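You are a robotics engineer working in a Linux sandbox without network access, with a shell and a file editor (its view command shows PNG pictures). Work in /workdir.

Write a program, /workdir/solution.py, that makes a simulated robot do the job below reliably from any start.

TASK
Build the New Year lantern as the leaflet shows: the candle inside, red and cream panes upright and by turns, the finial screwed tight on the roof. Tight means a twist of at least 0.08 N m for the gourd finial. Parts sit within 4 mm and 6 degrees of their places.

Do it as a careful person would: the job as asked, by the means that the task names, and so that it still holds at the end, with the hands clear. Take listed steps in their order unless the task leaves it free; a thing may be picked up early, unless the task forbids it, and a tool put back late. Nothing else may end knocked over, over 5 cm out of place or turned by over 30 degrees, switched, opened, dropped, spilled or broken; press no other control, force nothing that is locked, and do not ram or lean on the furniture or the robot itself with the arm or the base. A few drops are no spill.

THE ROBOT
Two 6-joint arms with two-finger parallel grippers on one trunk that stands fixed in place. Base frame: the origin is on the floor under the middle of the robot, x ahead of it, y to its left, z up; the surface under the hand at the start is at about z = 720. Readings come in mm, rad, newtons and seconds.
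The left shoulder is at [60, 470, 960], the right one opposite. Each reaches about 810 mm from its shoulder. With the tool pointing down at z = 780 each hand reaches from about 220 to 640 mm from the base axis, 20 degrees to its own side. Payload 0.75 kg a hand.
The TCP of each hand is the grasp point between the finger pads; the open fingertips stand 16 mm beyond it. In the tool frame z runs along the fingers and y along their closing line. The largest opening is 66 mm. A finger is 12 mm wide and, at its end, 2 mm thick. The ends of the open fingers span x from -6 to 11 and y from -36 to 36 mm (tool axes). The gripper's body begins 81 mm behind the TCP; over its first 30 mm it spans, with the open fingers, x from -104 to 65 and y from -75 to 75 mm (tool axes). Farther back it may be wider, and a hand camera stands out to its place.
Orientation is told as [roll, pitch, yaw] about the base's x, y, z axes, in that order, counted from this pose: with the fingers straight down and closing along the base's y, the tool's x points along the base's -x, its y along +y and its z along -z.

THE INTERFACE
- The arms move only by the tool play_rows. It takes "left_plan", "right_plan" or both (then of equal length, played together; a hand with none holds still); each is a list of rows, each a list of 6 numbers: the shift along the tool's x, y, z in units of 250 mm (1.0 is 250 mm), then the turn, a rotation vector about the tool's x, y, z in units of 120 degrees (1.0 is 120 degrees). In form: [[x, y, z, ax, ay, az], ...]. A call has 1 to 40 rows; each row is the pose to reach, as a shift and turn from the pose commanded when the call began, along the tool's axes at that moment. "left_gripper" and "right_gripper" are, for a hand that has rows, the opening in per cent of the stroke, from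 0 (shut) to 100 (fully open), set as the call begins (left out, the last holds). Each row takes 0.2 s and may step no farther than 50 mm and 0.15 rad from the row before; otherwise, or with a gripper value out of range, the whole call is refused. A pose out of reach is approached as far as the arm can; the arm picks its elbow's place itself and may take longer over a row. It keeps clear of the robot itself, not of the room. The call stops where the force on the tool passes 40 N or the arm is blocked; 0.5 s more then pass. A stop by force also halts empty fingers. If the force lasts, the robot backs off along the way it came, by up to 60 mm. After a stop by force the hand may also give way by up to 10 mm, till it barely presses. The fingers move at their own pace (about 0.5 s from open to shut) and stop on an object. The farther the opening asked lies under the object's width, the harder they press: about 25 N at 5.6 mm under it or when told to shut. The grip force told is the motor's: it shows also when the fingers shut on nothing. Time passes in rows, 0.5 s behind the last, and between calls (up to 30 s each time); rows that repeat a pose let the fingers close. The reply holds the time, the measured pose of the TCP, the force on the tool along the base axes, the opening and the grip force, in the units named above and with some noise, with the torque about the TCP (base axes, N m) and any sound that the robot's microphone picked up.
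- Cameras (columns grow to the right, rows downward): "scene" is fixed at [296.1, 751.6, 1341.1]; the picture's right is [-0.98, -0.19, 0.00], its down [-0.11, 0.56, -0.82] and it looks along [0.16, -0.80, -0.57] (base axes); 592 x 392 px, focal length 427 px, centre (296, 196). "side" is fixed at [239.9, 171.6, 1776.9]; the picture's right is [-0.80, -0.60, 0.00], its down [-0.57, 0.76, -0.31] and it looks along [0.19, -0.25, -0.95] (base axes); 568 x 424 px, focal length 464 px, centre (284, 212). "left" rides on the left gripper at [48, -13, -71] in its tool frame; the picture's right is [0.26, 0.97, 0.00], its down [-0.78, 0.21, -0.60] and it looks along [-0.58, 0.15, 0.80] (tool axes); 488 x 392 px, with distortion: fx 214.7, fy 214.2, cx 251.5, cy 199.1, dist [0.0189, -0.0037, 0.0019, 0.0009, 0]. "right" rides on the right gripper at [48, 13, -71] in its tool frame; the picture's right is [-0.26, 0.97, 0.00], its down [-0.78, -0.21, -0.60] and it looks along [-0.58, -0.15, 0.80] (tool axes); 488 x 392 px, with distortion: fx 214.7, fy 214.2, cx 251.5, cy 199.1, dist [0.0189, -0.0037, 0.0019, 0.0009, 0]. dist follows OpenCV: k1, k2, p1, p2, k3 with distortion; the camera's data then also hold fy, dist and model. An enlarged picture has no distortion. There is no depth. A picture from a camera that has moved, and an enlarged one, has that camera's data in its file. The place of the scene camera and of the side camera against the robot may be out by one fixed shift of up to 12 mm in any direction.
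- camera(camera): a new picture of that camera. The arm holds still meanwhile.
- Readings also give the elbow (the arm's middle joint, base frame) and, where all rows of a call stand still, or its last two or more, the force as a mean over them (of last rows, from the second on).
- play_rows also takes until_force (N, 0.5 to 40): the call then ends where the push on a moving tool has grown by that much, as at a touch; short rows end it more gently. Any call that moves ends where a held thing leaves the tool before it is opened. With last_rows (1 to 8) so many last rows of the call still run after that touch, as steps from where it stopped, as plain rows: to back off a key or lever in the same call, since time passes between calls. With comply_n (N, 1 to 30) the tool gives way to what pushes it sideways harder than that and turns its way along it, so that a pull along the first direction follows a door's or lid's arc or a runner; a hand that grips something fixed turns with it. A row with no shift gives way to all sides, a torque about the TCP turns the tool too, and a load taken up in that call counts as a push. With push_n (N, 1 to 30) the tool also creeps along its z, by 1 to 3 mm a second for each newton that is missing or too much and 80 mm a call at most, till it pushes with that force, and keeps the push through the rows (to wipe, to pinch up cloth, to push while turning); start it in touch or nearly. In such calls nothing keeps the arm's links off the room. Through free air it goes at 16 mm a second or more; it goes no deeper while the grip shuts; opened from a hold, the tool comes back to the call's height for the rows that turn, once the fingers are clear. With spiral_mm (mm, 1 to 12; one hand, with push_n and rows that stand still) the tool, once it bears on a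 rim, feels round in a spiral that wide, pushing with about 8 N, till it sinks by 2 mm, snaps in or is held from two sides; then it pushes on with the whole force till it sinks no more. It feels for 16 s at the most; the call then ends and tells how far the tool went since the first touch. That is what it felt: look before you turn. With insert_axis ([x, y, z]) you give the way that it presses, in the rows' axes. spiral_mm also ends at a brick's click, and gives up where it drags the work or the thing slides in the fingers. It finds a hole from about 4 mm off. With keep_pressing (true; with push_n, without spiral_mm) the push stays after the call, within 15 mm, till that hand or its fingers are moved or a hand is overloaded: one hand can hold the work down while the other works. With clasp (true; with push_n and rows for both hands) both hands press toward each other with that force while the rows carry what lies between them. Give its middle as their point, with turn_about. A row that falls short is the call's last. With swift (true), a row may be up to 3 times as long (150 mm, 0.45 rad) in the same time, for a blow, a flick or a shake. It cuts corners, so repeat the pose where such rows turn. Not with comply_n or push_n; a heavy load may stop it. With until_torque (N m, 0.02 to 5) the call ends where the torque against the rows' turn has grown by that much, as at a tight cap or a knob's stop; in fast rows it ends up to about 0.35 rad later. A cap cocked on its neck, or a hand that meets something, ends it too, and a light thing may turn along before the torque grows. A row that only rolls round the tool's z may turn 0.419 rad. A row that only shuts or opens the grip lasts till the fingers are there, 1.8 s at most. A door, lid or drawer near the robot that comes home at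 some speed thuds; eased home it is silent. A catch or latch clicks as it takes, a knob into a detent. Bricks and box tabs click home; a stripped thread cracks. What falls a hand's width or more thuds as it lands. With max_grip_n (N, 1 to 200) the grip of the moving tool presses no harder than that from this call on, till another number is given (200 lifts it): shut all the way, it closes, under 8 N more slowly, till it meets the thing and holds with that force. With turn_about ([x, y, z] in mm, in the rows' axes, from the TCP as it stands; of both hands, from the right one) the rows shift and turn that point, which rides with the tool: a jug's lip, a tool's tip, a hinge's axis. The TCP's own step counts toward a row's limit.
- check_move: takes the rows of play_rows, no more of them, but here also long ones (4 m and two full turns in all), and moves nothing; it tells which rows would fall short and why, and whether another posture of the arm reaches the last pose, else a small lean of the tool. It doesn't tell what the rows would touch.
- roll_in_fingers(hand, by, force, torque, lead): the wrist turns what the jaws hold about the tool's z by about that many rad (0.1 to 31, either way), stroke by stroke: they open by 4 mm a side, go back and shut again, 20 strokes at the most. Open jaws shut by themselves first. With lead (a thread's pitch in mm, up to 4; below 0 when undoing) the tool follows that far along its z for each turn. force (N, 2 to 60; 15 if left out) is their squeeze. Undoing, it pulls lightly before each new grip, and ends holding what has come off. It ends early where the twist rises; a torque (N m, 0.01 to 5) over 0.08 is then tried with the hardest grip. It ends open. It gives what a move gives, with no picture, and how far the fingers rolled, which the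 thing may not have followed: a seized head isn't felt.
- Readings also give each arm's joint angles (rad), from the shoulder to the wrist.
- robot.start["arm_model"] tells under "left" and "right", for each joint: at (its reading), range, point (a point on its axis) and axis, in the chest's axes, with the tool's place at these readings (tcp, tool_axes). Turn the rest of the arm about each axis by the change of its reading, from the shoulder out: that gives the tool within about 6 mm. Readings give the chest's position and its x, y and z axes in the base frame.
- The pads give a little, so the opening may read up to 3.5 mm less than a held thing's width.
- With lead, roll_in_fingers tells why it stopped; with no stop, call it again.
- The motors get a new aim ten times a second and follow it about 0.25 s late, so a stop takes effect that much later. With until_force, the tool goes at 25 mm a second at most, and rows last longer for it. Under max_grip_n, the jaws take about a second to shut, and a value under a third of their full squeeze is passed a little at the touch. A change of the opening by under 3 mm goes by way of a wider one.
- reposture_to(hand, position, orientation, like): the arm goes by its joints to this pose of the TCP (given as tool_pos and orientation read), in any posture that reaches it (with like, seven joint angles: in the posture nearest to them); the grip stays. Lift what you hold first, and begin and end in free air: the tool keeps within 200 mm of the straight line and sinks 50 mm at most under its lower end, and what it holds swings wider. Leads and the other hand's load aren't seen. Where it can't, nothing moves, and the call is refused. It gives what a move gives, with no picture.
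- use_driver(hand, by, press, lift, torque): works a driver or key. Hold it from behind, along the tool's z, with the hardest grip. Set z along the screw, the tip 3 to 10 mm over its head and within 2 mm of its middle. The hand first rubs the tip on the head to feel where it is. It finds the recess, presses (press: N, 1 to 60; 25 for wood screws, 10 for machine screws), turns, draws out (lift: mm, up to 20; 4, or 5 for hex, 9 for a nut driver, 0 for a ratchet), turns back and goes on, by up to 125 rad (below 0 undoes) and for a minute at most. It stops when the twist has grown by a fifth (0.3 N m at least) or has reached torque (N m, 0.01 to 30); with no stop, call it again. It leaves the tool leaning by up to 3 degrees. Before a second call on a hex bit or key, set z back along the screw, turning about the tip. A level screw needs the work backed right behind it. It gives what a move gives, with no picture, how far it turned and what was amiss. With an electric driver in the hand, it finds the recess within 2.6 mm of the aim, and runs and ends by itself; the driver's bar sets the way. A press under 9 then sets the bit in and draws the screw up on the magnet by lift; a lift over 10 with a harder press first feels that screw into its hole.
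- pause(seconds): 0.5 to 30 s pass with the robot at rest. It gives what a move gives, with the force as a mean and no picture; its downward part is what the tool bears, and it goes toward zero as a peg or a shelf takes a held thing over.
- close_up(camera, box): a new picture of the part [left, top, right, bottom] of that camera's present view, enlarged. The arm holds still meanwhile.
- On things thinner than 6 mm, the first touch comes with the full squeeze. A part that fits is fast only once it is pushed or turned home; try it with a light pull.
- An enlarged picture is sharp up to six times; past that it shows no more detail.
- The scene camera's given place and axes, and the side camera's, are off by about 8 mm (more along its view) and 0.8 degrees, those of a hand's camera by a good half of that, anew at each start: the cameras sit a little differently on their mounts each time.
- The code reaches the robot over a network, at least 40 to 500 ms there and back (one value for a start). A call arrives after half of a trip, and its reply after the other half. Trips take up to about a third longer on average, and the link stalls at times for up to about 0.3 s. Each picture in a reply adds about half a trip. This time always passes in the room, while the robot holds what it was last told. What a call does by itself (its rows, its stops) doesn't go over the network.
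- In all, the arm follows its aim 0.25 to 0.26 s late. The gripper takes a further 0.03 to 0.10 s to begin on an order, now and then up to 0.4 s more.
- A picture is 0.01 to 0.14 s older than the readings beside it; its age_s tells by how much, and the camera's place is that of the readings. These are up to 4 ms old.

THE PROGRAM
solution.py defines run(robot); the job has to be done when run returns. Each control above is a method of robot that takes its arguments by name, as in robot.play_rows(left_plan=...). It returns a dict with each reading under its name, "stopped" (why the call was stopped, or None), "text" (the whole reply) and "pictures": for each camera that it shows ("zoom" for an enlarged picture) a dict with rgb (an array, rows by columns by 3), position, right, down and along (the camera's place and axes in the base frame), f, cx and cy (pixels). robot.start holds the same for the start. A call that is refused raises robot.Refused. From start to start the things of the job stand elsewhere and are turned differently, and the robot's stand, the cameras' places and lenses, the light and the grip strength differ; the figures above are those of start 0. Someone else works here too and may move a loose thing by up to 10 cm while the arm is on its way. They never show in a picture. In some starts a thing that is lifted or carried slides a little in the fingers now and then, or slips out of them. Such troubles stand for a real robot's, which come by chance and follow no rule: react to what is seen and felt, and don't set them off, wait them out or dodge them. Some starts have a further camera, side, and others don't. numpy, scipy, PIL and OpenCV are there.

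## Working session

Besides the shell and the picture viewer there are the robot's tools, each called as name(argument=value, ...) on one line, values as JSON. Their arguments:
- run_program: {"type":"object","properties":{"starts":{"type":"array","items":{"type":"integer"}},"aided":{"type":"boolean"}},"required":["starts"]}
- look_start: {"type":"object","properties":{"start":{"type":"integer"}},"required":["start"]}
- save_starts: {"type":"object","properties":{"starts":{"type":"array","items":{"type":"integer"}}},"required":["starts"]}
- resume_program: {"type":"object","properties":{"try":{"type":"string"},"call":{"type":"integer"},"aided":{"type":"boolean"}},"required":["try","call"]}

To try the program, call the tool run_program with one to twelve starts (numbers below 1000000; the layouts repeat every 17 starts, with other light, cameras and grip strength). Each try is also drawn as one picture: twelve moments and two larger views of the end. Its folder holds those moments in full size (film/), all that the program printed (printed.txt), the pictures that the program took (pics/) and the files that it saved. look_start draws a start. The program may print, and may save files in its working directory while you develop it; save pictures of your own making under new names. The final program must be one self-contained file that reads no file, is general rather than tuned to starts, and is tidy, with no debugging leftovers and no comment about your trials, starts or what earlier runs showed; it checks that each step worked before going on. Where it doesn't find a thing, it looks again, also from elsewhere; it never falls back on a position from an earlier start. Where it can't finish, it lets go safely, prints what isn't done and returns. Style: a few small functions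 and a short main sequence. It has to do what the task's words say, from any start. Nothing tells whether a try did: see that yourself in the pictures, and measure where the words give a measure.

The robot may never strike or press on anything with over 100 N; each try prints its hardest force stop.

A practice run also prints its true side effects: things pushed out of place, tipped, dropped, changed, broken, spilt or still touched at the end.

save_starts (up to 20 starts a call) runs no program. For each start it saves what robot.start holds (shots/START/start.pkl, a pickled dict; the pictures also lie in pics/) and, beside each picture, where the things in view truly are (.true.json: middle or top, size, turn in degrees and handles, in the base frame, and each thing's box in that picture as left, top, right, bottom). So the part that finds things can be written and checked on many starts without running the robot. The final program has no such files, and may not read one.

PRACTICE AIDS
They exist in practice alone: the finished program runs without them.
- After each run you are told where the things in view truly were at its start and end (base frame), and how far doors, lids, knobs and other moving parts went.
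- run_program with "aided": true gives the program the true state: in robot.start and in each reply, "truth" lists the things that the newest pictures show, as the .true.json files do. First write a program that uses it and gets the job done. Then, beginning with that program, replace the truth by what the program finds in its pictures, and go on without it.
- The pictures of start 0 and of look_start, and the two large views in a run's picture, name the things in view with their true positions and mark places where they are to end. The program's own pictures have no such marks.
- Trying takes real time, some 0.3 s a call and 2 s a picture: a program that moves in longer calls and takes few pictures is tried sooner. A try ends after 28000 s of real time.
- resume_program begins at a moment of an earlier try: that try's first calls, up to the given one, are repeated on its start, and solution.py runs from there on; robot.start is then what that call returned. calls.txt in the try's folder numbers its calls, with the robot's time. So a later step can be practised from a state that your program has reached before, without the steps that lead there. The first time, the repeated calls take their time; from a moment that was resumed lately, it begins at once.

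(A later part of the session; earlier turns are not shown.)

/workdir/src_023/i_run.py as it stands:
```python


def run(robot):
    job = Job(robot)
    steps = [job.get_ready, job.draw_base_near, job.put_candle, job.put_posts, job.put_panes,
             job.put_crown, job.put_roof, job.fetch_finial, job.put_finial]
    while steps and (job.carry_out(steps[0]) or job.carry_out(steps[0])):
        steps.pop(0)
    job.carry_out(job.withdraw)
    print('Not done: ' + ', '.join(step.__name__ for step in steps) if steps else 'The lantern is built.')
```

```bash
cd /workdir && cat src/h_job.py src/i_run.py
```

```text
# ---------------------------------------------------------------- taking and setting down

LOOKOUTS = {'base': [(450, 0, 740), (330, 0, 740)],
            'candle': [(590, 300, 730), (540, 200, 730), (620, 400, 730)],
            'post': [(450, 290, 790), (450, 210, 790), (450, 390, 790)],
            'red pane': [(470, -315, 780), (470, -240, 780), (470, -400, 780)],
            'roof': [(600, -340, 750), (620, -220, 750)],
            'finial': [(660, 220, 730), (660, 100, 730), (680, 340, 730)]}
LOOKOUTS.update({'crown': LOOKOUTS['candle'], 'cream pane': LOOKOUTS['red pane']})
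Plan = namedtuple('Plan', 'cost arm grasp goal')


def clear_of(thing, G):
    """How far to rise from grasp G till the fingertips are well over the thing."""
    return thing.shape.cloud[:, 2].max() + 25 - apply(G, PAD)[2]


class Hands(Cell):
    """Takes things and sets them in, steering by what the cameras see."""

    def find(self, arm, kinds, points=()):
        """Looks round, from one direction after another, till no thing of these kinds is missing."""
        for tilt, turn in (25, 0), (25, 30), (25, -30), (8, 0):
            for point in [*points, *LOOKOUTS[kinds[0].name]]:
                if self.missing(*kinds) and self.view(arm, np.array(point, float), 340, tilt, turn):
                    self.search(arm, kinds)
        if self.missing(*kinds):
            raise Trouble('the %s was not found' % self.missing(*kinds)[0].kind.name)

    def find_again(self, arm, thing):
        """Looks for a thing that is not where it was expected."""
        thing.found = False
        self.find(arm, [thing.kind], [(*thing.pose[:2, 3], TABLE + 30)])

    def spot(self, arm, thing):
        """Whether a look finds a thing where it was last seen, or a little off; if not, it is sought."""
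        for amount, askew in (1, thing.kind.askew / 2), (5, 3 * bool(thing.rack)):
            thing.blur(doubt([amount, amount, 0.2], [askew, askew, amount * (thing.kind.turns < ROUND)]))
            if self.look(arm, thing):
                return True
        self.find_again(arm, thing)
        return False

    def attempt(self, action, arm, thing, *details):
        """Tells whether an action with a thing worked; finds the thing again if it slips out."""
        try:
            return action(arm, thing, *details)
        except Slipped:
            arm.held = None
            thing.hang(None)
            self.find_again(arm, thing)
            return False

    def persist(self, action, arm, thing, *details):
        if not any(self.attempt(action, arm, thing, *details) for _ in range(7)):
            raise Trouble('the %s could not be put in its place' % thing.kind.name)

    def settle(self, arm, target, near, tries=4, free=True):
        """Brings the hand, or what it holds, near a pose, going by the readings."""
        moving = arm.held or arm.hand
        for attempt in range(tries):
            if within(target, moving.pose, near * (1 + attempt / 8)) or arm.glide(target @ inv(moving.pose) @ arm.pose, free=free):
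                break

    def steer(self, arm, host, target, watch, near):
        """Settles and looks by turns, till a look confirms the pose in the host's axes."""
        for attempt in range(5):
            self.settle(arm, host.pose @ target, near * (1 + attempt / 8 if attempt else 3))
            if not watch():
                return False
            if within(host.pose @ target, (arm.held or arm.hand).pose, near * (1.2 + attempt / 6)):
                return True
        return False

    def plan_grasp(self, arm, thing, grasps, goals, rise):
        """The easiest grasp, in the thing's axes, that also lets it be set down at one of the goals."""
        best, opening = Plan(np.inf, arm, None, None), thing.kind.opening
        for G in grasps:
            ways = [S @ G for S in thing.alike()]
            camera_low = max(TABLE + 60 - (thing.pose @ G @ arm.camera.T)[2, 3], 0) / 15
            cost, i = self.choose(arm, [thing.pose @ way for way in ways], 50, opening, thing, extra=camera_low)
            if cost < best.cost:
                ends = [goal @ way for goal in goals for way in ways]
                more, j = self.choose(arm, ends, rise, opening, thing)
                if cost + more < best.cost:
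                    best = Plan(cost + more, arm, ways[i], ends[j] @ inv(ways[i]))
        return best

    def take(self, arm, thing, plan, lift=45.0):
        """Tells whether the thing hangs in the fingers; if not, they are open and clear of it."""
        if plan.cost == np.inf:
            raise Trouble('the %s is out of reach' % thing.kind.name)
        self.travel(arm, thing.pose @ raised(plan.grasp, clear_of(thing, plan.grasp)), thing.kind.opening)
        if not self.spot(arm, thing):
            return False
        if self.steer(arm, thing, plan.grasp, lambda: self.look(arm, thing), doubt([1.5, 1.0, 1.5], 1.5)):
            arm.grip(0)
            if any(abs(arm.width + 1 - width) < 3 for width in thing.kind.widths) and self.lift(arm, thing, plan.grasp, lift):
                return True
        self.let_go(arm, thing)
        return False

    def lift(self, arm, thing, G, height):
        """Lifts the thing between the shut fingers and sees how it lies in them."""
        if thing.parent is None:
            thing.origin = thing.pose
        thing.put(arm.hand, inv(G), doubt(0.15, 0.2))
        arm.held, thing.rack = thing, None
        self.loosen(arm, 1.5)
        arm.glide(raised(arm.pose, height))
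        if self.see_held(arm):
            return True
        arm.glide(raised(arm.pose, -height), free=False)
        return False

    def see_held(self, arm):
        """Whether a look finds the held thing, also if it has slid far."""
        if self.look(arm, arm.held):
            return True
        self.loosen(arm, 6)
        return bool(self.look(arm, arm.held))

    def let_go(self, arm, thing):
        if arm.held:
            arm.held = None
            thing.hang(None)
        arm.grip(thing.kind.opening)
        arm.glide(raised(arm.pose, clear_of(thing, inv(thing.pose) @ arm.pose)))

    def set_down(self, arm, place):
        thing = arm.held
        arm.glide(raised(place, -1.5) @ inv(thing.T), 4, free=False)
        self.let_go(arm, thing)
        thing.expect(place, 3, 2 * (thing.kind.turns < ROUND))

    def put_back(self, arm):
        """Returns the held thing to where it was taken."""
        thing = arm.held
        self.travel(arm, raised(thing.origin, 45) @ inv(thing.T))
        self.see_held(arm)
        self.settle(arm, raised(thing.origin, 25), doubt([0.8, 0.8, 3], 1.0))
        self.set_down(arm, thing.origin)
        thing.rack = thing.kind.rack

    def plan_shift(self, arm, thing, grasps, spot, extra):
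        """The easiest way to stand a thing at another spot on the table."""
        goals = [pose((*spot[:2], TABLE)) @ turned(yaw * DEG) for yaw in range(0, 360 // thing.kind.turns, 15)]
        plan = self.plan_grasp(arm, thing, grasps, goals, 40)
        return plan._replace(cost=plan.cost + extra)

    def stand(self, arm, thing):
        """Sets the held thing down where it hangs, and sees that it stands there."""
        self.see_held(arm)
        self.set_down(arm, pose((*thing.pose[:2, 3], TABLE)) @ turned(heading(thing.pose[:, 0])))
        self.view(arm, thing.pose[:3, 3], 280)
        self.spot(arm, thing)

    def slide(self, arm, thing, plan):
        """Moves a thing in a straight line, just over the table."""
        if self.take(arm, thing, plan, 3):
            arm.glide(raised(plan.goal, 3) @ inv(thing.T), 16)
            self.stand(arm, thing)

    def carry(self, arm, thing, plan):
        if self.take(arm, thing, plan, 90):
            self.travel(arm, raised(plan.goal, 40) @ inv(thing.T))
            self.stand(arm, thing)

    def watch(self, arm, host, in_doubt=False):
        """Finds the held thing and its host with both cameras; in doubt, the other hand's goes first."""
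        for again in in_doubt, True, True:
            eyes = [self.other(arm), arm] if again else [arm, self.other(arm)]
            seen = [t for eye in eyes for t in self.look(eye, arm.held, host, wide=eye is not arm)]
            if arm.held not in seen:
                self.loosen(arm, 5)
            elif host not in seen:
                self.base.blur(doubt([6, 6, 0], [0, 0, 3]))
            else:
                return True
        raise Trouble('the %s is not where it should be' % (host if arm.held in seen else arm.held).kind.name)

    def bring(self, arm, host, seat):
        """Carries the held thing to just over its seat; gives the seat, turned as suits the arm."""
        thing, (depth, _, rise) = arm.held, WAY_IN[arm.held.kind.name]
        seats = [seat @ S for S in thing.alike()]
        _, i = self.choose(arm, [host.pose @ S @ inv(thing.T) for S in seats], rise, thing.kind.opening)
        if i is None:
            raise Trouble('the place for the %s is out of reach' % thing.kind.name)
        self.travel(arm, host.pose @ raised(seats[i], rise) @ inv(thing.T))
        self.watch(arm, host)
        if rise > depth + 15:
            self.settle(arm, host.pose @ raised(seats[i], rise - 3), doubt([2.0, 2.0, 5], 1.5))
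            arm.glide(host.pose @ raised(seats[i], depth + 10) @ inv(thing.T))
        return seats[i]

    def set_in(self, arm, host, seat):
        """Lowers the held thing into its seat, till it stands on the floor of it."""
        depth, slack, _ = WAY_IN[arm.held.kind.name]
        for _ in range(4):
            self.steer(arm, host, raised(seat, depth + 4), lambda: self.watch(arm, host), doubt([slack / 2] * 2 + [2.5], 1.0))
            if self.lower(arm, host, seat, depth):
                return self.settle(arm, host.pose @ raised(seat, -1), doubt([1.2, 1.2, 2], 1.5), 2, free=False)
            arm.glide(host.pose @ raised(seat, depth + 12) @ inv(arm.held.T))
            self.loosen(arm, 2)
            host.blur(doubt([0.5, 0.5, 0], [0, 0, 0.3]))
            self.watch(arm, host, in_doubt=True)
        raise Trouble('the %s does not go in' % arm.held.kind.name)

    def lower(self, arm, host, seat, depth):
        """Goes down in stages for as long as the held thing follows; tells whether it got home."""
        for height in [depth - 7] * (depth > 10) + [-1]:
            arm.glide(host.pose @ raised(seat, height) @ inv(arm.held.T), 4, free=False)
            if between(host.pose @ seat, arm.held.pose)[2] > max(height, 0) + 3.5:
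                return False
        return True

    def inspect(self, arm, thing, host):
        """Whether either camera finds a thing in its seat."""
        thing.put(host, thing.seat, doubt([0.7, 0.7, 1.0], [1.5, 1.5, 0.7]))
        self.base.blur(doubt([0.3, 0.3, 0], [0, 0, 0.2]))
        return thing in self.look(arm, thing, host) + self.look(self.other(arm), thing, host, wide=True)

    def straighten(self, arm, pane, G):
        """Opens the fingers from grasp G on a pane in its slot and, while it leans, nudges it upright with one."""
        arm.grip(7.5)
        arm.grip(pane.kind.opening)
        for _ in range(4):
            seen = self.inspect(arm, pane, self.base)
            foot, slant = between(pane.seat, pane.T)[[0, 4]]
            if not seen or abs(slant) < 1.3 * DEG:
                return
            for shift in -np.sign(slant) * (arm.width / 2 - 2.5), 0:
                arm.glide(self.base.pose @ pane.seat @ pose((foot + shift) * X) @ G, 3)

    def leave(self, arm, thing, host, seat):
        """Lets go of a thing in its seat; tells whether it is seen to sit well there."""
        arm.held, thing.seat, thing.tries, G = None, seat, thing.tries + 1, inv(thing.T)
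        thing.hang(host)
        if thing in self.all(RED, CREAM):
            self.straighten(arm, thing, G)
        self.let_go(arm, thing)
        return self.inspect(arm, thing, host) and thing.sits()


# ---------------------------------------------------------------- the steps

SITE = pose((290, -72, TABLE))   # where both arms reach all round the lantern
STROKE = 2.7                     # how far the wrist may roll either way
HOME = 69.8                      # the finial's height in the roof's axes when it is screwed down
TIGHT = 0.12                     # N m, beyond the wrist's own friction


class Job(Hands):
    def __init__(self, robot):
        super().__init__(robot)
        self.base, self.candle, self.crown, self.roof, self.finial = self.all(BASE, CANDLE, CROWN, ROOF, FINIAL)

    def get_ready(self):
        """Calibrates each hand on its fingers and on the base, and finds the parts."""
        for arm in self.arms:
            arm.anchor()
            self.look_at_fingers(arm)
        for arm in self.right, self.left:
            self.travel(arm, self.home(arm))
        trays = {self.right: [[RED, CREAM], [ROOF]], self.left: [[POST], [CANDLE, CROWN]]}
        for arm in self.right, self.left:
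            self.travel(arm, arm.radial(np.array([300, 160 * arm.sign, 1000.0]), 22 * DEG))
            self.look(arm, self.base) if self.base.found else self.search(arm, [BASE])
            self.find(arm, [BASE])
            for distance, tilt, turn in (330, 45, -25), (300, 20, 30):
                self.view(arm, self.base.pose[:3, 3], distance, tilt, turn)
                self.look(arm, self.base)
            for kinds in trays[arm]:
                self.find(arm, kinds)
            self.withdraw()

    def strain_on_way(self, plan):
        if plan.cost == np.inf:
            return np.inf
        return max(strain(q) for q in plan.arm.line(self.base.pose @ plan.grasp, plan.goal @ plan.grasp))

    def draw_base_near(self):
        """Slides the base to the site; from far out, in stages and with the nearer arm."""
        for _ in range(8):
            if apart(self.base.pose, SITE) < 15:
                return
            self.withdraw()
            start, way = self.base.pose[:3, 3], (SITE - self.base.pose)[:3, 3]
            plans = [self.plan_shift(arm, self.base, BASE.grasps, start + share * way, 6 * (1 - share) + (arm is self.left))
                     for arm in self.arms for share in (1, 0.6, 0.35, 0.2)]
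            plan = min(plans, key=lambda plan: plan.cost + 0.2 * self.strain_on_way(plan))
            self.attempt(self.slide, plan.arm, self.base, plan)
        raise Trouble('the base could not be drawn near')

    def observe(self, arm, height, distance=360):
        if not self.view(arm, self.base.pose[:3, 3] + height * Z, distance, 48):
            raise Trouble('there is no place to watch from')

    def fit_in(self, arm, thing, host, seat):
        rise = WAY_IN[thing.kind.name].rise
        if not thing.done and self.take(arm, thing, self.plan_grasp(arm, thing, thing.kind.grasps, [host.pose @ seat], rise)):
            place = self.bring(arm, host, seat)
            self.set_in(arm, host, place)
            thing.done = self.leave(arm, thing, host, place)
        return thing.done

    def fill(self, arm, kind, seats):
        """Fits the parts of a kind into the base: the seats far from the arm first, and the parts near the base."""
        for seat in sorted(seats, key=lambda seat: -apart(self.base.pose @ seat, arm.shoulder)):
            there = [t for t in self.all(kind) if apart(t.pose, self.base.pose @ seat) < 15]
            waiting = sorted((t for t in self.all(kind) if not t.done), key=lambda t: 2 * t.pose[0, 3] + abs(t.pose[1, 3]))
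            self.persist(self.fit_in, arm, (there + waiting)[0], self.base, seat)

    def put_candle(self):
        self.observe(self.right, 40)
        self.persist(self.fit_in, self.left, self.candle, self.base, pose(20.2 * Z))

    def put_posts(self):
        self.fill(self.left, POST, [turned(k * SIXTH) @ pose((SOCKET, 0, 21)) for k in range(6)])

    def put_panes(self):
        self.observe(self.left, 70, 400)
        slots = [turned((k + 0.5) * SIXTH) @ pose((SLOT, 0, 20)) for k in range(6)]
        self.fill(self.right, RED, slots[::2])
        self.fill(self.right, CREAM, slots[1::2])

    def put_crown(self):
        self.observe(self.right, 130)
        self.persist(self.fit_in, self.left, self.crown, self.base, pose(148 * Z))

    def put_roof(self):
        self.observe(self.left, 150)
        self.persist(self.fit_in, self.right, self.roof, self.crown, pose(9 * Z))

    def from_above(self, spot):
        """How hard it is for the right hand to take the finial from straight above at a spot."""
        return self.choose(self.right, [pose(spot) @ S @ FROM_ABOVE[0] for S in self.finial.alike()], 50, FINIAL.opening, self.finial)[0]

    def fetch_finial(self):
        """Brings the finial to where the right hand can take it from straight above."""
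        self.travel(self.right, self.home(self.right))
        self.find(self.left, [FINIAL])
        spots = [self.base.pose[:3, 3] + spin(a * DEG * Z) @ (r * X) for r in (168, 183) for a in (-14, -7, 0, 7)]
        for _ in range(7):
            self.withdraw()
            if self.from_above(self.finial.pose[:3, 3]) < 4:
                return
            plans = [self.plan_shift(self.left, self.finial, grasps, spot, extra + self.from_above(spot))
                     for grasps, extra in ((FINIAL.grasps, 0), (BY_THE_KNOB, 2)) for spot in spots]
            self.attempt(self.carry, self.left, self.finial, min(plans, key=lambda plan: plan.cost))
        raise Trouble('the finial could not be fetched')

    def start_finial(self, arm, finial):
        """Sets the finial on the stud and gives it its first turn."""
        seat = pose(77 * Z)
        if not self.take(arm, finial, self.plan_grasp(arm, finial, FROM_ABOVE, [self.roof.pose @ seat], 20)):
            return False
        seat = self.bring(arm, self.roof, seat)
        self.steer(arm, self.roof, raised(seat, 7), lambda: self.watch(arm, self.roof), doubt([0.6, 0.6, 2], 0.7))
        arm.glide(self.roof.pose @ raised(seat, -1) @ inv(finial.T), 3, free=False)
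        arm.held = None
        finial.put(self.roof, raised(seat, -1), doubt([0.5, 0.5, 1.5], 1.0))
        arm.bear(8)
        arm.roll(0.7, 0.1)
        arm.bear(0)
        return self.finial_height(arm) < seat[2, 3]

    def finial_height(self, arm):
        """Opens the fingers and sees how high the finial sits on the roof."""
        arm.grip(36)
        for amount in 1, 3, 8:
            self.finial.blur(doubt([0.2, 0.2, 1], [0.3, 0.3, 0]))
            self.roof.blur(doubt([0.3, 0.3, 0.1], [0.1, 0.1, 1.5]))
            self.base.blur(amount * doubt([0.7, 0.7, 0], [0, 0, 1.5]))
            seen = self.look(self.other(arm), self.finial, self.roof, self.crown, wide=True) + self.look(arm, self.finial, self.roof)
            if self.finial in seen and self.roof in seen:
                return self.finial.T[2, 3]
        arm.glide(raised(arm.pose, 50))
        raise Slipped('the finial is not on the roof')

    def wind_back(self, arm, height):
        """Turns the open hand back for a new stroke and centres it on the finial, the pads this high on it."""
        arm.roll(-STROKE - arm.links.read[5])
        turn = turned(heading((inv(self.roof.pose) @ arm.pose)[:3, 1]) - np.pi / 2)
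        G = grasp((-PAD[0], 0, self.finial.T[2, 3] + height), 0)
        self.settle(arm, self.roof.pose @ turn @ G, doubt([0.8, 0.8, 1.5], 0.7))

    def run_down(self, arm):
        """A quick stroke, which leaves the finial loose."""
        arm.grip(0)
        arm.bear(10)
        arm.roll(STROKE - arm.links.read[5], until_torque=0.1)
        return False

    def tighten(self, arm, force):
        """A slow stroke that feels for the seat and goes on there in steps; tells whether the finial got tight."""
        idle = np.mean([arm.twist() for _ in range(4)][1:])
        arm.grip(0)
        arm.bear(0.8 * force)
        if not any(arm.roll(1.6, 0.08, until_torque=0.06) for _ in range(3)):
            return False
        arm.bear(force)
        return any(arm.twist() - idle > TIGHT for _ in range(10))

    def screw_down(self, arm, finial):
        """Turns the finial till it is tight, bearing down on its shoulder so that the posts do not twist into the panes.

        If the fingers slip on the knob, the last strokes take it by the body.
        """
        for height, force in 11 * [(31, 25)] + 4 * [(13, 8)]:
            self.wind_back(arm, height)
            tight = self.tighten(arm, force) if finial.T[2, 3] < HOME + 1.6 else self.run_down(arm)
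            arm.bear(0)
            tight = self.finial_height(arm) < HOME + 0.8 and tight
            if tight:
                break
        self.let_go(arm, finial)
        return tight

    def put_finial(self):
        if self.finial.parent is not self.roof:
            self.fetch_finial()
            self.observe(self.left, 200)
            self.persist(self.start_finial, self.right, self.finial)
        if not self.attempt(self.screw_down, self.right, self.finial):
            raise Trouble('the finial does not get tight')
        if not (self.roof.sits() and self.crown.sits()):
            raise Trouble('the roof has shifted')

    def carry_out(self, step):
        """Tells whether a step worked; if not, it says why and empties the hands."""
        try:
            step()
            return True
        except (Trouble, self.robot.Refused) as trouble:
            print('%s: %s' % (step.__name__, trouble))
        for arm in (arm for arm in self.arms if arm.held):
            thing = arm.held
            try:
                self.put_back(arm)
            except (Trouble, self.robot.Refused):
                arm.held = None
                thing.hang(None)
                arm.glide(raised(arm.pose, TABLE - thing.pose[2, 3]), until_force=15)
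                self.let_go(arm, thing)
        return False


def run(robot):
    job = Job(robot)
    steps = [job.get_ready, job.draw_base_near, job.put_candle, job.fetch_finial, job.put_posts, job.put_panes,
             job.put_crown, job.put_roof, job.put_finial]
    while steps and (job.carry_out(steps[0]) or job.carry_out(steps[0])):
        steps.pop(0)
    job.carry_out(job.withdraw)
    print('Not done: ' + ', '.join(step.__name__ for step in steps) if steps else 'The lantern is built.')
```

```bash
cd /workdir && cat src/a_geometry.py src/b_parts.py src/c_vision.py
```

```text
"""Builds the New Year lantern: candle, posts, red panes, cream panes, crown, roof, finial.

Every part has a wire model that is fitted to enlarged pictures. One Kalman filter holds the
places of the parts together with the errors of the arms and cameras, so each picture both
finds a part and calibrates the hand that looks at it. Lengths are in mm, angles in rad.
"""
from collections import namedtuple
from functools import cached_property, lru_cache

import cv2
import numpy as np
from scipy.spatial import ConvexHull
from scipy.spatial.transform import Rotation

TABLE = 720.0
DEG = np.pi / 180
SIXTH = np.pi / 3
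X, Y, Z = np.eye(3)


class Trouble(Exception):
    """A step did not work."""


class Slipped(Trouble):
    """The held thing has left the fingers."""


# ---------------------------------------------------------------- poses

def spin(vector):
    return cv2.Rodrigues(np.asarray(vector, float))[0]


def rotvec(R):
    return Rotation.from_matrix(R).as_rotvec()


def pose(place=(0, 0, 0), R=np.eye(3)):
    T = np.eye(4)
    T[:3, :3], T[:3, 3] = R, place
    return T


def turned(angle, axis=Z):
    return pose(R=spin(angle * axis))


def inv(T):
    return pose(-T[:3, :3].T @ T[:3, 3], T[:3, :3].T)


def apply(T, points):
    return np.asarray(points, float) @ T[:3, :3].T + T[:3, 3]


def nudge(step):
    return pose(step[:3], spin(step[3:]))


def between(A, B):
    """The shift and turn that lead from pose A to pose B, in A's axes."""
    D = inv(A) @ B
    return np.r_[D[:3, 3], rotvec(D[:3, :3])]


def adjoint(T):
    R = T[:3, :3]
    return np.block([[R, np.cross(T[:3, 3], R.T).T], [np.zeros((3, 3)), R]])


def raised(T, height):
    return pose(height * Z) @ T


def unit(v):
    return v / (np.linalg.norm(v, axis=-1, keepdims=True) + 1e-12)


def length(v):
    return float(np.linalg.norm(v))


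def heading(v):
    return float(np.arctan2(v[1], v[0]))


def within(A, B, near):
    return (np.abs(between(A, B)) < near).all()


def apart(A, B):
    """The level distance between two poses."""
    return length((A - B)[:2, 3])


def lean(T):
    return float(np.arccos(np.clip(T[2, 2], -1, 1)))


# ---------------------------------------------------------------- wire models

def circle(radius, z, n=32, at=(0, 0)):
    a = np.arange(n) * 2 * np.pi / n
    radius *= 1 + 0.65 * (1 - np.cos(np.pi / n)) * (n > 6)
    return np.c_[at[0] + radius * np.cos(a), at[1] + radius * np.sin(a), np.full(n, float(z))]


def lathe(profile, n=32, at=(0, 0)):
    return np.vstack([circle(r, z, n, at) for r, z in profile])


def block(xs, ys, zs):
    return np.array([[x, y, z] for x in xs for y in ys for z in zs], float)


class Shape:
    """Convex solids, which hide what lies behind them, and sample points on their edges.

    A row holds a point, its edge's direction, the normals of the two faces that meet there,
    whether it shows as a crease, the sign of the step in brightness across it, and a weight.
    """

    def __init__(self, step=2.5):
        self.step, self.solids, self.wires, self.rows = step, [], [], np.zeros((0, 15))

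    def line(self, a, b, n1, n2, crease=True, sign=0, weight=1.0):
        a, b = np.asarray(a, float), np.asarray(b, float)
        n = max(1, round(length(b - a) / self.step))
        rest = np.r_[unit(b - a), n1, n2, crease, sign, weight * length(b - a) / n / self.step]
        points = a + (np.arange(n)[:, None] + 0.5) / n * (b - a)
        self.rows = np.vstack([self.rows, np.c_[points, np.tile(rest, (n, 1))]])

    def solid(self, points, keep=lambda a, b: True, **style):
        hull = ConvexHull(points)
        middle = points.mean(0)
        radius = np.linalg.norm(points - middle, axis=1).max()
        self.solids.append((np.unique(hull.equations.round(5), axis=0), middle, radius))
        for i, (corners, neighbours) in enumerate(zip(hull.simplices, hull.neighbors)):
            for k, j in enumerate(neighbours):
                n1, n2 = hull.equations[i, :3], hull.equations[j, :3]
                a, b = points[np.delete(corners, k)]
                if j > i and n1 @ n2 < 0.9999:
                    self.wires.append(np.linspace(a, b, 2 + int(length(b - a) / 6)))
                    if keep and keep(a, b):
                        self.line(a, b, n1, n2, n1 @ n2 < 0.8, **style)

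    def mark(self, points, normal=Z, **style):
        """A closed line drawn on a face, anticlockwise; sign 1 is brighter within."""
        for a, b in zip(points, np.roll(points, -1, 0)):
            self.line(a, b, normal, normal, **style)

    @cached_property
    def cloud(self):
        """Points some 6 mm apart on all edges."""
        points = np.vstack(self.wires)
        return points[np.unique(np.round(points / 6), axis=0, return_index=True)[1]]

    @cached_property
    def ball(self):
        middle = (self.cloud.min(0) + self.cloud.max(0)) / 2
        return middle, np.linalg.norm(self.cloud - middle, axis=1).max() + 4

    def hides(self, points, eye, grow=0.0):
        hidden, rays = np.zeros(len(points), bool), eye - points
        ways = unit(rays)

        def passing(middle, radius):
            arm = middle - points
            return (arm * arm).sum(1) - (arm * ways).sum(1) ** 2 < (radius + 2 * grow + 1) ** 2

        for planes, middle, radius in self.solids if passing(*self.ball).any() else ():
            near = np.flatnonzero(passing(middle, radius) & ~hidden)
            rate = rays[near] @ planes[:, :3].T + 1e-12
            t = -(points[near] @ planes[:, :3].T + planes[:, 3] - grow) / rate
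            enter, leave = np.where(rate < 0, t, 0).max(1), np.where(rate >= 0, t, 1).min(1)
            hidden[near] = np.maximum(enter, 0) < np.minimum(leave, 1)
        return hidden

    def gap(self, other, T, far=40.0):
        """About how far the other shape, at pose T in this one's axes, keeps from it; far at most."""
        gap = far
        if length(apply(T, other.ball[0]) - self.ball[0]) < self.ball[1] + other.ball[1] + far:
            for shape, points in (self, apply(T, other.cloud)), (other, apply(inv(T), self.cloud)):
                for planes, middle, radius in shape.solids:
                    near = points[((points - middle) ** 2).sum(1) < (radius + far) ** 2]
                    gap = (near @ planes[:, :3].T + planes[:, 3]).max(1).min(initial=gap)
        return gap


def above(z):
    return lambda a, b: max(a[2], b[2]) > z


def upright(a, b):
    return abs(a[2] - b[2]) > 0.01


# ---------------------------------------------------------------- the parts and the gripper

SOCKET = 70.0          # from the lantern's axis to a post
SLOT = 60.62           # from the lantern's axis to a pane
PAD = np.array([3.0, 0, 10])   # the middle of the finger pads in the tool's axes


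def base_shape():
    s = Shape()
    s.solid(lathe([(86, 13.6), (86, 19.4)], 6))
    for k in range(6):
        corner, side = turned(k * SIXTH), turned((k + 0.5) * SIXTH)
        s.solid(apply(corner, lathe([(8.34, 19.4), (8.34, 38)], 24, (SOCKET, 0))), above(20))
        s.mark(apply(corner, circle(4.11, 38, 16, (SOCKET, 0))), sign=-1, weight=2)
        for wall in (SLOT - 6.89, SLOT + 3.89):
            s.solid(apply(side, block([wall, wall + 3], [-25.1, 25.1], [19.4, 34.44])),
                    lambda a, b: min(a[2], b[2]) > 20, weight=0.5)
    s.mark(circle(23.22, 26.8), sign=1)
    s.mark(circle(19.75, 26.8), sign=-1)
    return s


def candle_shape():
    s = Shape(2)
    s.solid(lathe([(19, 0), (19, 52.5)]))
    s.solid(lathe([(1.8, 52.5), (4.65, 59.2), (0.6, 73)], 12), upright, weight=2)
    return s


def post_shape():
    s = Shape(2)
    for end in pose(), pose((0, 0, 144), spin(np.pi * X)):
        for profile in [(1.9, 0), (3.76, 4.5), (3.76, 17)], [(6.2, 17), (6.2, 25), (5, 27)]:
            level = apply(end, profile[0][1] * Z)[2]
            s.solid(apply(end, lathe(profile, 16)), lambda a, b: upright(a, b) or abs(a[2] - level) < 0.01)
        s.solid(apply(end, lathe([(5, 27), (6.14, 30), (5.42, 33)], 16)), upright)
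    s.solid(lathe([(5.42, 33), (5.42, 111)], 16), upright, weight=0.6)
    return s


def pane_shape(coins):
    s = Shape()
    s.solid(block([-2.5, 2.5], [-24.85, 24.85], [0, 124]))
    for face in (turned(way) @ pose((2.5, 0, 0), np.c_[Y, Z, X]) for way in (0, np.pi)):
        frames = [(21.6, 16, 120, 1)] + [(18.65, 20.4, 116.8, 1), (17.6, 21.5, 115.7, -1)] * coins
        for y, low, high, sign in frames:
            corners = [[-y, low, 0], [y, low, 0], [y, high, 0], [-y, high, 0]]
            s.mark(apply(face, corners), face[:3, 2], sign=sign, weight=0.6 if coins else 1)
        for radius, z in [(8.7, 95), (12.5, 71.5), (8.7, 48.1)] * coins:
            s.mark(apply(face, circle(radius, 0, 24, (0, z))), face[:3, 2], sign=1)
    return s


def crown_shape():
    s = Shape()
    for k in range(6):
        corner, side = turned(k * SIXTH), turned((k + 0.5) * SIXTH)
        s.solid(apply(corner, lathe([(9.2, 0), (9.2, 18)], 24, (SOCKET, 0))))
        s.mark(apply(corner, circle(5, 18, 16, (SOCKET, 0))), sign=-1, weight=2)
        tab = np.vstack([block([78], [-2.7, 2.7], [3, 12.4]), block([92.2], [-2.7, 2.7], [7.3, 16.7])])
        s.solid(apply(corner, tab), weight=0.4)
        s.solid(apply(side, block([SLOT - 5.9, SLOT + 5.9], [-29, 29], [1.3, 17.8])), lambda a, b: length(a - b) > 20)
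    return s


def roof_shape():
    s = Shape()
    tiers = [(88, 13), (57.5, 22.8), (34.7, 35.1), (14, 54.8)]
    s.solid(lathe([(60, 0), (60, 13)], 6), None)
    s.mark(circle(*tiers[0], 6))
    for low, high in zip(tiers, tiers[1:]):
        s.solid(lathe([low, high], 6), None)
        for k in range(6):
            for way in -1, 1:
                rib = apply(turned(k * SIXTH), [[r, 0.77 * way, z + 1] for r, z in (low, high)])
                s.line(*rib[::way], Z, Z, sign=1, weight=0.5)
    s.solid(lathe([(11.7, 54.8), (11.7, 68.6)], 24), above(56), weight=2)
    s.solid(lathe([(3, 68.6), (3, 80), (2, 81)], 12), above(70), weight=2)
    return s


def finial_shape():
    s = Shape(1.5)
    s.solid(lathe([(12.3, 0), (12.3, 17.7), (6.3, 24.7)], 24))
    s.solid(lathe([(6.3, 24.7), (8.1, 31.5), (1.5, 37.5)], 16), upright)
    return s


@lru_cache(None)
def gripper_shape(opening, camera_side=0):
    """The hand in the tool's axes; with a camera_side (1 or -1), the camera's case too."""
    s = Shape(2)
    for way in -1, 1:
        def finger(points):
            return (points + [0, opening / 2, 0]) * [1, way, 1]
        wedge = np.vstack([block([-1.8, 8.2], [-0.1, 1.55], [15.45]), block([-22.2, 18.6], [5.75, 27], [-39.4])])
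        s.solid(finger(wedge), above(0), sign=-1)
        knuckle = [block([-22, 22], [6, 28], [-39.4]), block([-27, 33], [7, 30], [-47, -66]), block([-24, 24], [9, 40], [-95])]
        s.solid(finger(np.vstack(knuckle)), None)
    s.solid(np.vstack([block([-26, 22], [-75, 75], [-81, -105]), block([-35, 30], [-25, 25], [-81, -215])]), None)
    s.solid(block([-104, -35], [-23, 23], [-88, -132]), None)
    if camera_side:
        s.solid(block([30, 65], [2 * camera_side, 26 * camera_side], [-68, -94]), None)
    return s


def solid_shape(points):
    s = Shape()
    s.solid(points, None)
    return s


# ---------------------------------------------------------------- fitting models to pictures

class View:
    """An undistorted picture; points are given in its camera's axes."""

    def __init__(self, picture):
        self.f, self.centre = picture['f'], np.array([picture['cx'], picture['cy']]) - 0.5
        self.image = cv2.GaussianBlur(picture['rgb'].astype(np.float32), (0, 0), 0.8)
        self.size = np.array(self.image.shape[1::-1])
        self.maps = {}

    def pixel(self, points):
        return self.centre + self.f * points[..., :2] / np.maximum(points[..., 2:], 1)

    def shows(self, points, margin=3):
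        uv = self.pixel(points)
        return (points[..., 2] > 15) & (uv > margin).all(-1) & (uv < self.size - 1 - margin).all(-1)

    def sample(self, uv):
        uv = uv.astype(np.float32)
        return cv2.remap(self.image, uv[..., 0], uv[..., 1], cv2.INTER_LINEAR, borderMode=cv2.BORDER_REPLICATE)

    def tint(self, name, points):
        """From 0 to 1, how well the picture has the colour red, gold or pale at these points."""
        if name not in self.maps:
            r, g, b = np.log(self.image + 14).transpose(2, 0, 1)
            red, gold = r - g - 0.5 * (g - b), g - b - 0.5 * (r - g)
            self.maps['red'], self.maps['gold'] = np.clip((red - 0.1) / 0.2, 0, 1), np.clip((gold - 0.45) / 0.25, 0, 1)
            self.maps['pale'] = (1 - self.maps['red']) * (1 - self.maps['gold']) * (g > np.median(g) - 0.5)
        i, j = np.moveaxis(np.clip(np.round(self.pixel(points)), 0, self.size - 1).astype(int), -1, 0)
        return self.maps[name][j, i] * self.shows(points)

    def edge_maps(self, cell):
        """How clearly an edge faces each of 16 ways (and of 8, sign aside), at 1/cell size."""
        if cell not in self.maps:
            small = np.log(cv2.resize(self.image, None, fx=1 / cell, fy=1 / cell, interpolation=cv2.INTER_AREA) + 14)
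            gx, gy = cv2.Sobel(small, -1, 1, 0) / 8, cv2.Sobel(small, -1, 0, 1) / 8
            total, maps = (gx * gx + gy * gy).mean(2) + 0.03 ** 2, []
            for a in np.arange(16) * np.pi / 8:
                g = gx * np.float32(np.cos(a)) + gy * np.float32(np.sin(a))
                maps.append(cv2.GaussianBlur(((g * g).mean(2) / total) ** 2 * (g.mean(2) > 0), (0, 0), 0.8))
            maps = np.array(maps)
            maps[:, [0, -1]] = maps[:, :, [0, -1]] = 0
            self.maps[cell] = np.concatenate([maps, maps[:8] + maps[8:]])
        return self.maps[cell]


class Outline:
    """The edge points of a shape that a view shows, with the shape at pose T in the camera's axes."""

    def __init__(self, view, shape, T, blockers=(), every=1):
        rows, eye = shape.rows[::every], inv(T)[:3, 3]
        sight = unit(eye - rows[:, :3])
        f1, f2 = (sight * rows[:, 6:9]).sum(1), (sight * rows[:, 9:12]).sum(1)
        rim = f1 * f2 < 0
        ok = (rim | (rows[:, 12] > 0) & (np.minimum(f1, f2) > 0.05)) & view.shows(apply(T, rows[:, :3]))
        ok[ok] = ~shape.hides(rows[ok, :3], eye, -0.2)
        for other, T_other, grow in blockers:
            ok[ok] = ~other.hides(apply(inv(T_other) @ T, rows[ok, :3]), inv(T_other)[:3, 3], grow)
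        rows, rim = rows[ok], rim[ok]
        self.local, self.points = rows[:, :3], apply(T, rows[:, :3])
        self.uv = view.pixel(self.points)
        along = view.pixel(self.points + 0.1 * rows[:, 3:6] @ T[:3, :3].T) - self.uv
        outward = view.pixel(self.points + 0.05 * (rows[:, 6:9] + rows[:, 9:12]) @ T[:3, :3].T) - self.uv
        self.normal = unit(np.c_[along[:, 1], -along[:, 0]])
        self.normal[rim & ((outward * self.normal).sum(1) > 0)] *= -1
        self.sign = rows[:, 13] * (rim | (rows[:, 6:9] == rows[:, 9:12]).all(1))
        self.weight = rows[:, 14] * np.linalg.norm(along, axis=1) * self.points[:, 2] / (0.1 * view.f)
        self.amount = float(self.weight.sum() * shape.step * every)

    def moved(self, steps):
        return self.local + steps[:, None, :3] + np.cross(steps[:, None, 3:], self.local)


def edges_near(view, line, reach):
    """For each outline point, the offsets of the picture's edges along its normal, and their clearness."""
    steps = np.arange(-reach - 2, reach + 2.01, 0.5)
    across = line.uv[:, None] + steps[None, :, None] * line.normal[:, None]
    tangent = line.normal[:, None, ::-1] * [-1, 1]
    colour = sum(view.sample(across + k * tangent) for k in (-1.2, 0, 1.2)) / 3
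    slope = (colour[:, 4:] - colour[:, :-4]) / 2
    contrast = (slope / ((colour[:, 4:] + colour[:, :-4]) / 2 + 14))[:, 1:-1]
    size = np.sqrt((slope * slope).mean(2))
    a, b, c = size[:, :-2], size[:, 1:-1], size[:, 2:]
    peak = (b > a) & (b >= c)
    energy = (contrast * contrast).mean(2) * np.where(line.sign[:, None] * contrast.mean(2) < 0, 0.02, 1)
    clear = peak * energy / (energy + 0.035 ** 2) * np.sqrt(b / (size.max(1, keepdims=True) + 1e-6))
    return steps[3:-3] + 0.25 * (a - c) / np.where(peak, a - 2 * b + c, -1), clear


def fit(view, shape, T, prior, spread, blockers=(), reaches=(8, 5, 3, 2, 2)):
    """Draws the outline onto the picture's edges, from pose T, held to prior by the covariance spread.

    Gives the pose, the share of the outline that lies on edges, and the information gained.
    """
    hold = np.linalg.inv(spread)
    for reach in reaches:
        line = Outline(view, shape, T, blockers)
        if line.amount < 20:
            return T, 0.0, np.zeros((6, 6))
        offset, clear = edges_near(view, line, reach)
        pull = np.c_[line.normal * view.f, -(line.normal * (line.uv - view.centre)).sum(1)]
        pull = pull / line.points[:, 2:] @ T[:3, :3]
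        J = np.c_[pull, np.cross(line.local, pull)]
        gone, step = between(prior, T), np.zeros(6)
        for width in reach * np.array([0.7, 0.5, 0.4, 0.33, 0.33]):
            vote = clear * np.exp(-0.5 * ((offset - (J @ step)[:, None]) / width) ** 2)
            total = vote.sum(1)
            trust = line.weight * total / (total + 0.15) / (2 + 2 * width ** 2)
            info = (J.T * trust) @ J
            step = np.linalg.solve(info + hold, (J.T * trust) @ ((vote * offset).sum(1) / (total + 1e-9)) - hold @ gone)
        T = T @ nudge(step)
    hit = (clear * np.exp(-0.5 * ((offset - (J @ step)[:, None]) / 1.2) ** 2)).max(1)
    return T, float(hit @ line.weight / line.weight.sum()), info


def sweep(view, line, T, steps, cell):
    """The share of the outline that lies on edges, at pose T moved by each of these steps."""
    maps = view.edge_maps(cell)
    way = np.round(np.arctan2(line.normal[:, 1], line.normal[:, 0]) * 8 / np.pi).astype(int)
    way = np.where(line.sign == 0, 16 + way % 8, (way + 8 * (line.sign < 0)) % 16)
    uv = (view.pixel(apply(T, line.moved(steps))) + 0.5) / cell
    uv = np.clip(uv, 0, np.array(maps.shape[:0:-1]) - 1).astype(int)
    return maps[way, uv[..., 1], uv[..., 0]] @ line.weight / line.weight.sum()


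SCATTER = np.random.default_rng(0).normal(size=(2000, 6)) * np.linspace(0, 1, 2000)[:, None] ** 0.25 * 1.5


def track(view, shape, T, spread, blockers):
    """Fits a shape that is expected at pose T; the greater the doubt, the wider it first looks round."""
    line = Outline(view, shape, T, blockers, 1 + len(shape.rows) // 400)
    if line.amount < 20:
        return T, 0.0, np.zeros((6, 6))
    steps = SCATTER @ np.linalg.cholesky(spread).T
    stray = ((view.pixel(apply(T, line.moved(steps[::20]))) - line.uv) * line.normal).sum(2).std(0).max()
    best = fit(view, shape, T, T, spread, blockers)
    if best[1] < (0.5 if stray < 2 else 0.72):
        cell = int(np.clip(stray / 5, 2, 8))
        scores = sweep(view, line, T, steps, cell) * (1 - 0.006 * (SCATTER ** 2).sum(1))
        for step in steps[np.argsort(-scores)[:5]]:
            found = fit(view, shape, T @ nudge(step), T, spread, blockers, (3 * cell + 4, 2 * cell + 3, 6, 4, 3, 2, 2))
            best = found if found[1] > best[1] + 0.01 else best
            if best[1] > 0.75:
                break
    return best
```

```bash
cd /workdir && cat src/d_world.py src/e_arm.py
```

```text
# ---------------------------------------------------------------- what is known, and how well

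def doubt(shift, turn):
    """Standard deviations of a pose, from mm and degrees (one number or three of each)."""
    return np.r_[np.ones(3) * shift, np.ones(3) * turn * DEG]


class Filter:
    """A Kalman filter over the small errors of all frames."""
    SIZE = 162

    def __init__(self):
        self.P, self.frames, self.used = np.zeros((self.SIZE, self.SIZE)), [], 0

    def enrol(self, frame, size):
        self.frames.append(frame)
        self.used += size
        return slice(self.used - size, self.used)

    def relate(self, a, b):
        """Frame b's pose in a's axes, how it depends on the errors, and its covariance."""
        (Ta, Ja), (Tb, Jb) = locate(a), locate(b)
        T = inv(Ta) @ Tb
        J = Jb - adjoint(inv(T)) @ Ja
        return T, J, J @ self.P @ J.T

    def correct(self, a, b, found, info, noise):
        """Takes in that b was fitted at this pose in a's axes."""
        T, J, spread = self.relate(a, b)
        spread, gain = spread + noise, self.P @ J.T
        miss = between(T, found)
        self.absorb(gain @ np.linalg.solve(spread, miss))
        rest = between(self.relate(a, b)[0], found) - noise @ np.linalg.solve(spread, miss)
        self.absorb(gain @ np.linalg.solve(spread, rest))
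        self.P -= gain @ np.linalg.solve(np.eye(6) + info @ spread, info) @ gain.T
        self.P = (self.P + self.P.T) / 2

    def absorb(self, step):
        for frame in self.frames:
            frame.absorb(step[frame.slot])


def locate(frame):
    """A frame's pose in the base frame (None is that frame itself), and how it depends on the errors."""
    return frame.locate() if frame else (pose(), np.zeros((6, Filter.SIZE)))


class Frame:
    """A pose T in the axes of a parent frame (of the robot's base, if it has none)."""

    def __init__(self, known, parent, T, sigmas):
        self.known, self.slot = known, known.enrol(self, 6)
        self.put(parent, T, sigmas)

    def put(self, parent, T, sigmas, pivot=None):
        """Forgets all about the frame and sets it anew."""
        self.parent, self.T = parent, T
        self.known.P[self.slot] = self.known.P[:, self.slot] = 0
        self.blur(sigmas, pivot)

    def blur(self, sigmas, pivot=None):
        """Adds doubt, about the frame itself or a pivot given in the parent's axes."""
        A = adjoint(inv(self.T) @ (self.T if pivot is None else pivot)) * sigmas
        self.known.P[self.slot, self.slot] += A @ A.T

    def hang(self, parent):
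        """Changes the parent and keeps what is known."""
        self.T, J, _ = self.known.relate(parent, self)
        self.parent, P = parent, self.known.P
        P[self.slot] = J @ P
        P[:, self.slot] = P @ J.T

    def absorb(self, step):
        self.T = self.T @ nudge(step)

    def locate(self):
        T, J = locate(self.parent)
        J = adjoint(inv(self.T)) @ J
        J[:, self.slot] += np.eye(6)
        return T @ self.T, J

    @property
    def pose(self):
        return self.parent.pose @ self.T if self.parent else self.T


# ---------------------------------------------------------------- the arms

UPPER, FORE, HAND = 305.9, 300.0, 200.0
DOWN = turned(np.pi, Y)


def forward(q):
    """The tool's pose in the shoulder's axes, and each joint's axis and a point on it."""
    R, point, axes, points = np.eye(3), np.zeros(3), [], []
    for angle, axis, link in zip(q, (Z, Y, Y, Z, Y, Z), (0, UPPER, FORE, 0, HAND, 0)):
        axes.append(R @ axis)
        points.append(point)
        R = R @ spin(angle * axis)
        point = point + link * R[:, 2]
    return pose(point, R), np.array(axes), np.array(points)


def inverse(T):
    """The joint angles, elbow up, for a tool pose in the shoulder's axes."""
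    wrist = T[:3, 3] - HAND * T[:3, 2]
    bend = np.arccos(np.clip((wrist @ wrist - UPPER ** 2 - FORE ** 2) / (2 * UPPER * FORE), -1, 1))
    rise = np.arctan2(length(wrist[:2]), wrist[2]) - np.arctan2(FORE * np.sin(bend), UPPER + FORE * np.cos(bend))
    M = (spin(heading(wrist) * Z) @ spin((rise + bend) * Y)).T @ T[:3, :3]
    way = 1 if M[0, 2] >= 0 else -1
    return np.array([heading(wrist), rise, bend, np.arctan2(way * M[1, 2], way * M[0, 2]),
                     way * np.arccos(np.clip(M[2, 2], -1, 1)), np.arctan2(way * M[2, 1], -way * M[2, 0])])


def strain(q):
    """0 for an easy posture, growing toward the limits of the joints, infinite beyond them."""
    if not (q[1] < 1.41 and 0.25 < q[2] < 2.6 and abs(q[3]) < 1.3 and 0.13 < q[4] < 2.08 and abs(q[5]) < 2.7):
        return np.inf
    near_limits = np.maximum([q[1] - 1.28, 0.85 - q[2], 0.5 - q[2], 0.5 - q[4], 0.25 - q[4]], 0) @ [20, 4, 10, 2, 8]
    return near_limits + 0.2 * (abs(q[3]) + abs(q[5]))


def camera_pose(picture):
    axes = np.c_[picture['right'], picture['down'], picture['along']]
    return pose(picture['position'], Rotation.from_matrix(axes).as_matrix())


def eased(n):
    t = np.arange(1, n + 1) / n
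    return t * t * (3 - 2 * t)


class Links:
    """The arm from shoulder to tool, with the errors of its joints: offsets, and sag under its weight."""

    def __init__(self, known, stand):
        self.stand, self.slot = stand, known.enrol(self, 12)
        self.errors, self.read = np.zeros(12), np.zeros(6)
        known.P[self.slot, self.slot] = np.diag(np.repeat([0.03, 0.008], 6) ** 2)

    def absorb(self, step):
        self.errors += step

    @staticmethod
    def load(q):
        T, axes, points = forward(q)
        return -np.cross(axes, apply(T, -130 * Z) - points)[:, 2] / [400, 400, 300, 70, 70, 70]

    def true(self, read):
        return read + self.errors[:6] + self.errors[6:] * self.load(read)

    def reading(self, q):
        return q - self.errors[:6] - self.errors[6:] * self.load(q - self.errors[:6])

    def locate(self):
        (S, J), (T, axes, points) = self.stand.locate(), forward(self.true(self.read))
        joints = np.vstack([(np.cross(axes, T[:3, 3] - points) @ T[:3, :3]).T, (axes @ T[:3, :3]).T])
        J = adjoint(inv(T)) @ J
        J[:, self.slot] = np.c_[joints, joints * self.load(self.read)]
        return S @ T, J

    @property
    def pose(self):
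        return self.stand.pose @ forward(self.true(self.read))[0]


class Arm:
    """Brings the true tool to a pose, leading each soft joint by what its friction holds it back."""
    SLOP = doubt(0.45, 0.12)
    HEAVY = np.array([0, 1, 1, 0, 0, 0])
    SAG, PLAY, GIVE = np.array([[0, 20.2, 7.2, 3.3, 3.3, 0], [2.3, 16.5, 6.5, 2.6, 3.5, 2.5], [0, 1.5, 1.15, 0, 0, 0]]) / 1e3

    def __init__(self, robot, known, side):
        self.robot, self.known, self.side, self.held = robot, known, side, None
        self.sign = 1 if side == 'left' else -1
        self.shoulder = pose(robot.start['chest position'] + np.array(robot.start['arm_model'][side]['point'][1]))
        self.links = Links(known, Frame(known, None, self.shoulder, doubt(1.0, 0.2)))
        self.hand = Frame(known, self.links, pose(), self.SLOP)
        self.note(robot.start)
        self.camera = Frame(known, self.hand, inv(self.told) @ camera_pose(robot.start['pictures'][side]), doubt(4.0, 0.5))
        self.sag, self.play, self.command = self.SAG, self.PLAY, self.told

    def note(self, reply):
        """Takes in the readings; the slop wanders the more, the farther the tool has gone."""
        self.reply, self.width, before = reply, reply[self.side + '_grip_width'], self.links.pose
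        turn = Rotation.from_euler('xyz', reply[self.side + '_orientation']).as_matrix()
        self.told = pose(reply[self.side + '_tool_pos'], turn) @ DOWN
        self.links.read = inverse(inv(self.shoulder) @ self.told)
        gone = between(before, self.links.pose)
        keep = np.exp(-(length(gone[:3]) + 200 * length(gone[3:])) / 250)
        self.hand.T = nudge(keep * between(pose(), self.hand.T))
        self.known.P[self.hand.slot] *= keep
        self.known.P[:, self.hand.slot] *= keep
        self.hand.blur(self.SLOP * np.sqrt(1 - keep ** 2))

    @property
    def pose(self):
        return self.hand.pose

    def joints(self, T):
        return inverse(inv(self.links.stand.T) @ T @ inv(self.hand.T))

    def tool(self, q):
        return self.links.stand.T @ forward(q)[0] @ self.hand.T

    def strain(self, T):
        return strain(self.links.reading(self.joints(T)))

    def radial(self, point, tilt=0.0, turn=0.0):
        """The tool at a point, its fingers leaning away from the shoulder by tilt."""
        return pose(point) @ turned(heading(point - self.shoulder[:3, 3]) + turn) @ turned(np.pi - tilt, Y)

    def shape(self, opening=None, case=True):
        return gripper_shape(round(self.width if opening is None else opening), -self.sign * case)

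    def anchor(self):
        """Makes the commanded pose known again, which rows count from."""
        self.command = self.shoulder @ forward(self.links.read - self.sag * Links.load(self.links.read))[0]
        angles = Rotation.from_matrix((self.command @ inv(DOWN))[:3, :3]).as_euler('xyz')
        try:
            self.note(self.robot.reposture_to(hand=self.side, position=self.command[:3, 3].tolist(), orientation=angles.tolist(),
                                              like=list(self.reply[self.side + '_joint angles'])))
        except self.robot.Refused:
            self.command = self.told

    def play_rows(self, rows, **options):
        """Plays rows in mm and rad; tells whether the arm stopped short."""
        width, plan = self.width, (np.array(rows) / np.repeat([250, 120 * DEG], 3)).tolist()
        self.note(self.robot.play_rows(**{self.side + '_plan': plan}, **options))
        self.command, text = self.command @ nudge(rows[-1]), self.reply['text']
        stopped = bool(self.reply['stopped']) or 'hand out of reach' in text
        if stopped:
            self.anchor()
        if self.held and (self.width < 0.6 * width - 1 or 'left the tool' in text):
            raise Slipped('the %s slipped out' % self.held.kind.name)
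        return stopped

    def send(self, commands, opening=None, **options):
        """Goes through these commanded poses; tells whether the arm stopped short."""
        steps, last = [], self.command
        for T in commands:
            gone = between(last, T)
            n = 1 + int(max(length(gone[:3]) / 46, length(gone[3:]) / 0.14))
            steps += [last @ nudge(gone * (i + 1) / n) for i in range(n)]
            last = T
        if opening is not None:
            options[self.side + '_gripper'] = float(np.clip(opening / 0.66, 0, 100))
        while steps:
            rows = [between(self.command, T) for T in steps[:40]]
            rows = rows[:next((i for i, row in enumerate(rows) if length(row[3:]) > 2.8), 40)]
            if self.play_rows(rows, **options):
                return True
            steps = steps[len(rows):]
        return False

    def follow(self, path, opening=None, free=True, **options):
        """Goes through these true joint angles, one a row. In free air it learns the joints' lag.

        A joint is led while it moves and let go at the end, or it would creep on.
        """
        last, way, commands = self.links.read, np.zeros(6), []
        for q in path:
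            q, load = self.links.reading(q), Links.load(q)
            moving = np.abs(q - last) > 5e-4
            way, last = np.where(moving, np.sign(q - last), way), np.where(moving, q, last)
            rest = q - self.sag * load
            commands.append(rest + way * self.play * np.where(self.HEAVY, load, 1))
        commands += [commands[-1], rest]
        stopped = self.send([self.shoulder @ forward(q)[0] for q in commands], opening, **options)
        if free and not stopped:
            miss = 0.1 * np.clip(self.links.read - q, -0.005, 0.005) * abs(way) * self.HEAVY
            self.sag = np.clip(self.sag + miss, 0.7 * self.SAG, 1.3 * self.SAG)
            self.play = np.clip(self.play - way * miss, 0.7 * self.PLAY, 1.3 * self.PLAY)
        return stopped

    def line(self, A, B, step=25.0):
        gone = between(A, B)
        n = 2 + int(1.5 * max(length(gone[:3]), 300 * length(gone[3:])) / step)
        return [self.joints(A @ nudge(gone * t)) for t in eased(n)]

    def arc(self, A, B, step=40.0):
        a, b = self.joints(A), self.joints(B)
        n = 2 + int(1.5 * np.abs((b - a) * [550, 550, 400, 250, 300, 300]).max() / step)
        return [a + (b - a) * t for t in eased(n)]

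    def glide(self, T, step=10.0, **options):
        return self.follow(self.line(self.pose, T, step), **options)

    def bear(self, force):
        """Bears straight down with about this force, by leading the shoulder and the elbow; 0 eases off."""
        q, start = self.links.read, inverse(inv(self.shoulder) @ self.command)
        lead = force * self.GIVE - self.sag + self.play * [0, force > 0, 0, 0, 0, 0]
        self.send([self.shoulder @ forward(c)[0] for c in np.linspace(start, q + lead * Links.load(q), 5)[1:]])

    def roll(self, angle, step=0.4, **options):
        """Turns the wrist alone; tells whether it stopped short."""
        turns = np.linspace(0, angle, 2 + int(abs(angle) / step))[1:]
        return self.play_rows(np.outer(turns, [0, 0, 0, 0, 0, 1]), **options)

    def twist(self):
        """Rolls on a little; gives the mean torque that then stands against it."""
        self.roll(0.03)
        replies = [self.reply] + [self.robot.pause(seconds=0.5) for _ in range(3)]
        return -self.told[:3, 2] @ np.mean([reply[self.side + '_wrist_torque'] for reply in replies], 0)

    def grip(self, opening, **options):
        return self.send([self.command] * 3, opening, **options)

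    def picture(self, box=(0, 0, 488, 392)):
        return View(self.robot.close_up(camera=self.side, box=[int(v) for v in box])['pictures']['zoom'])
```

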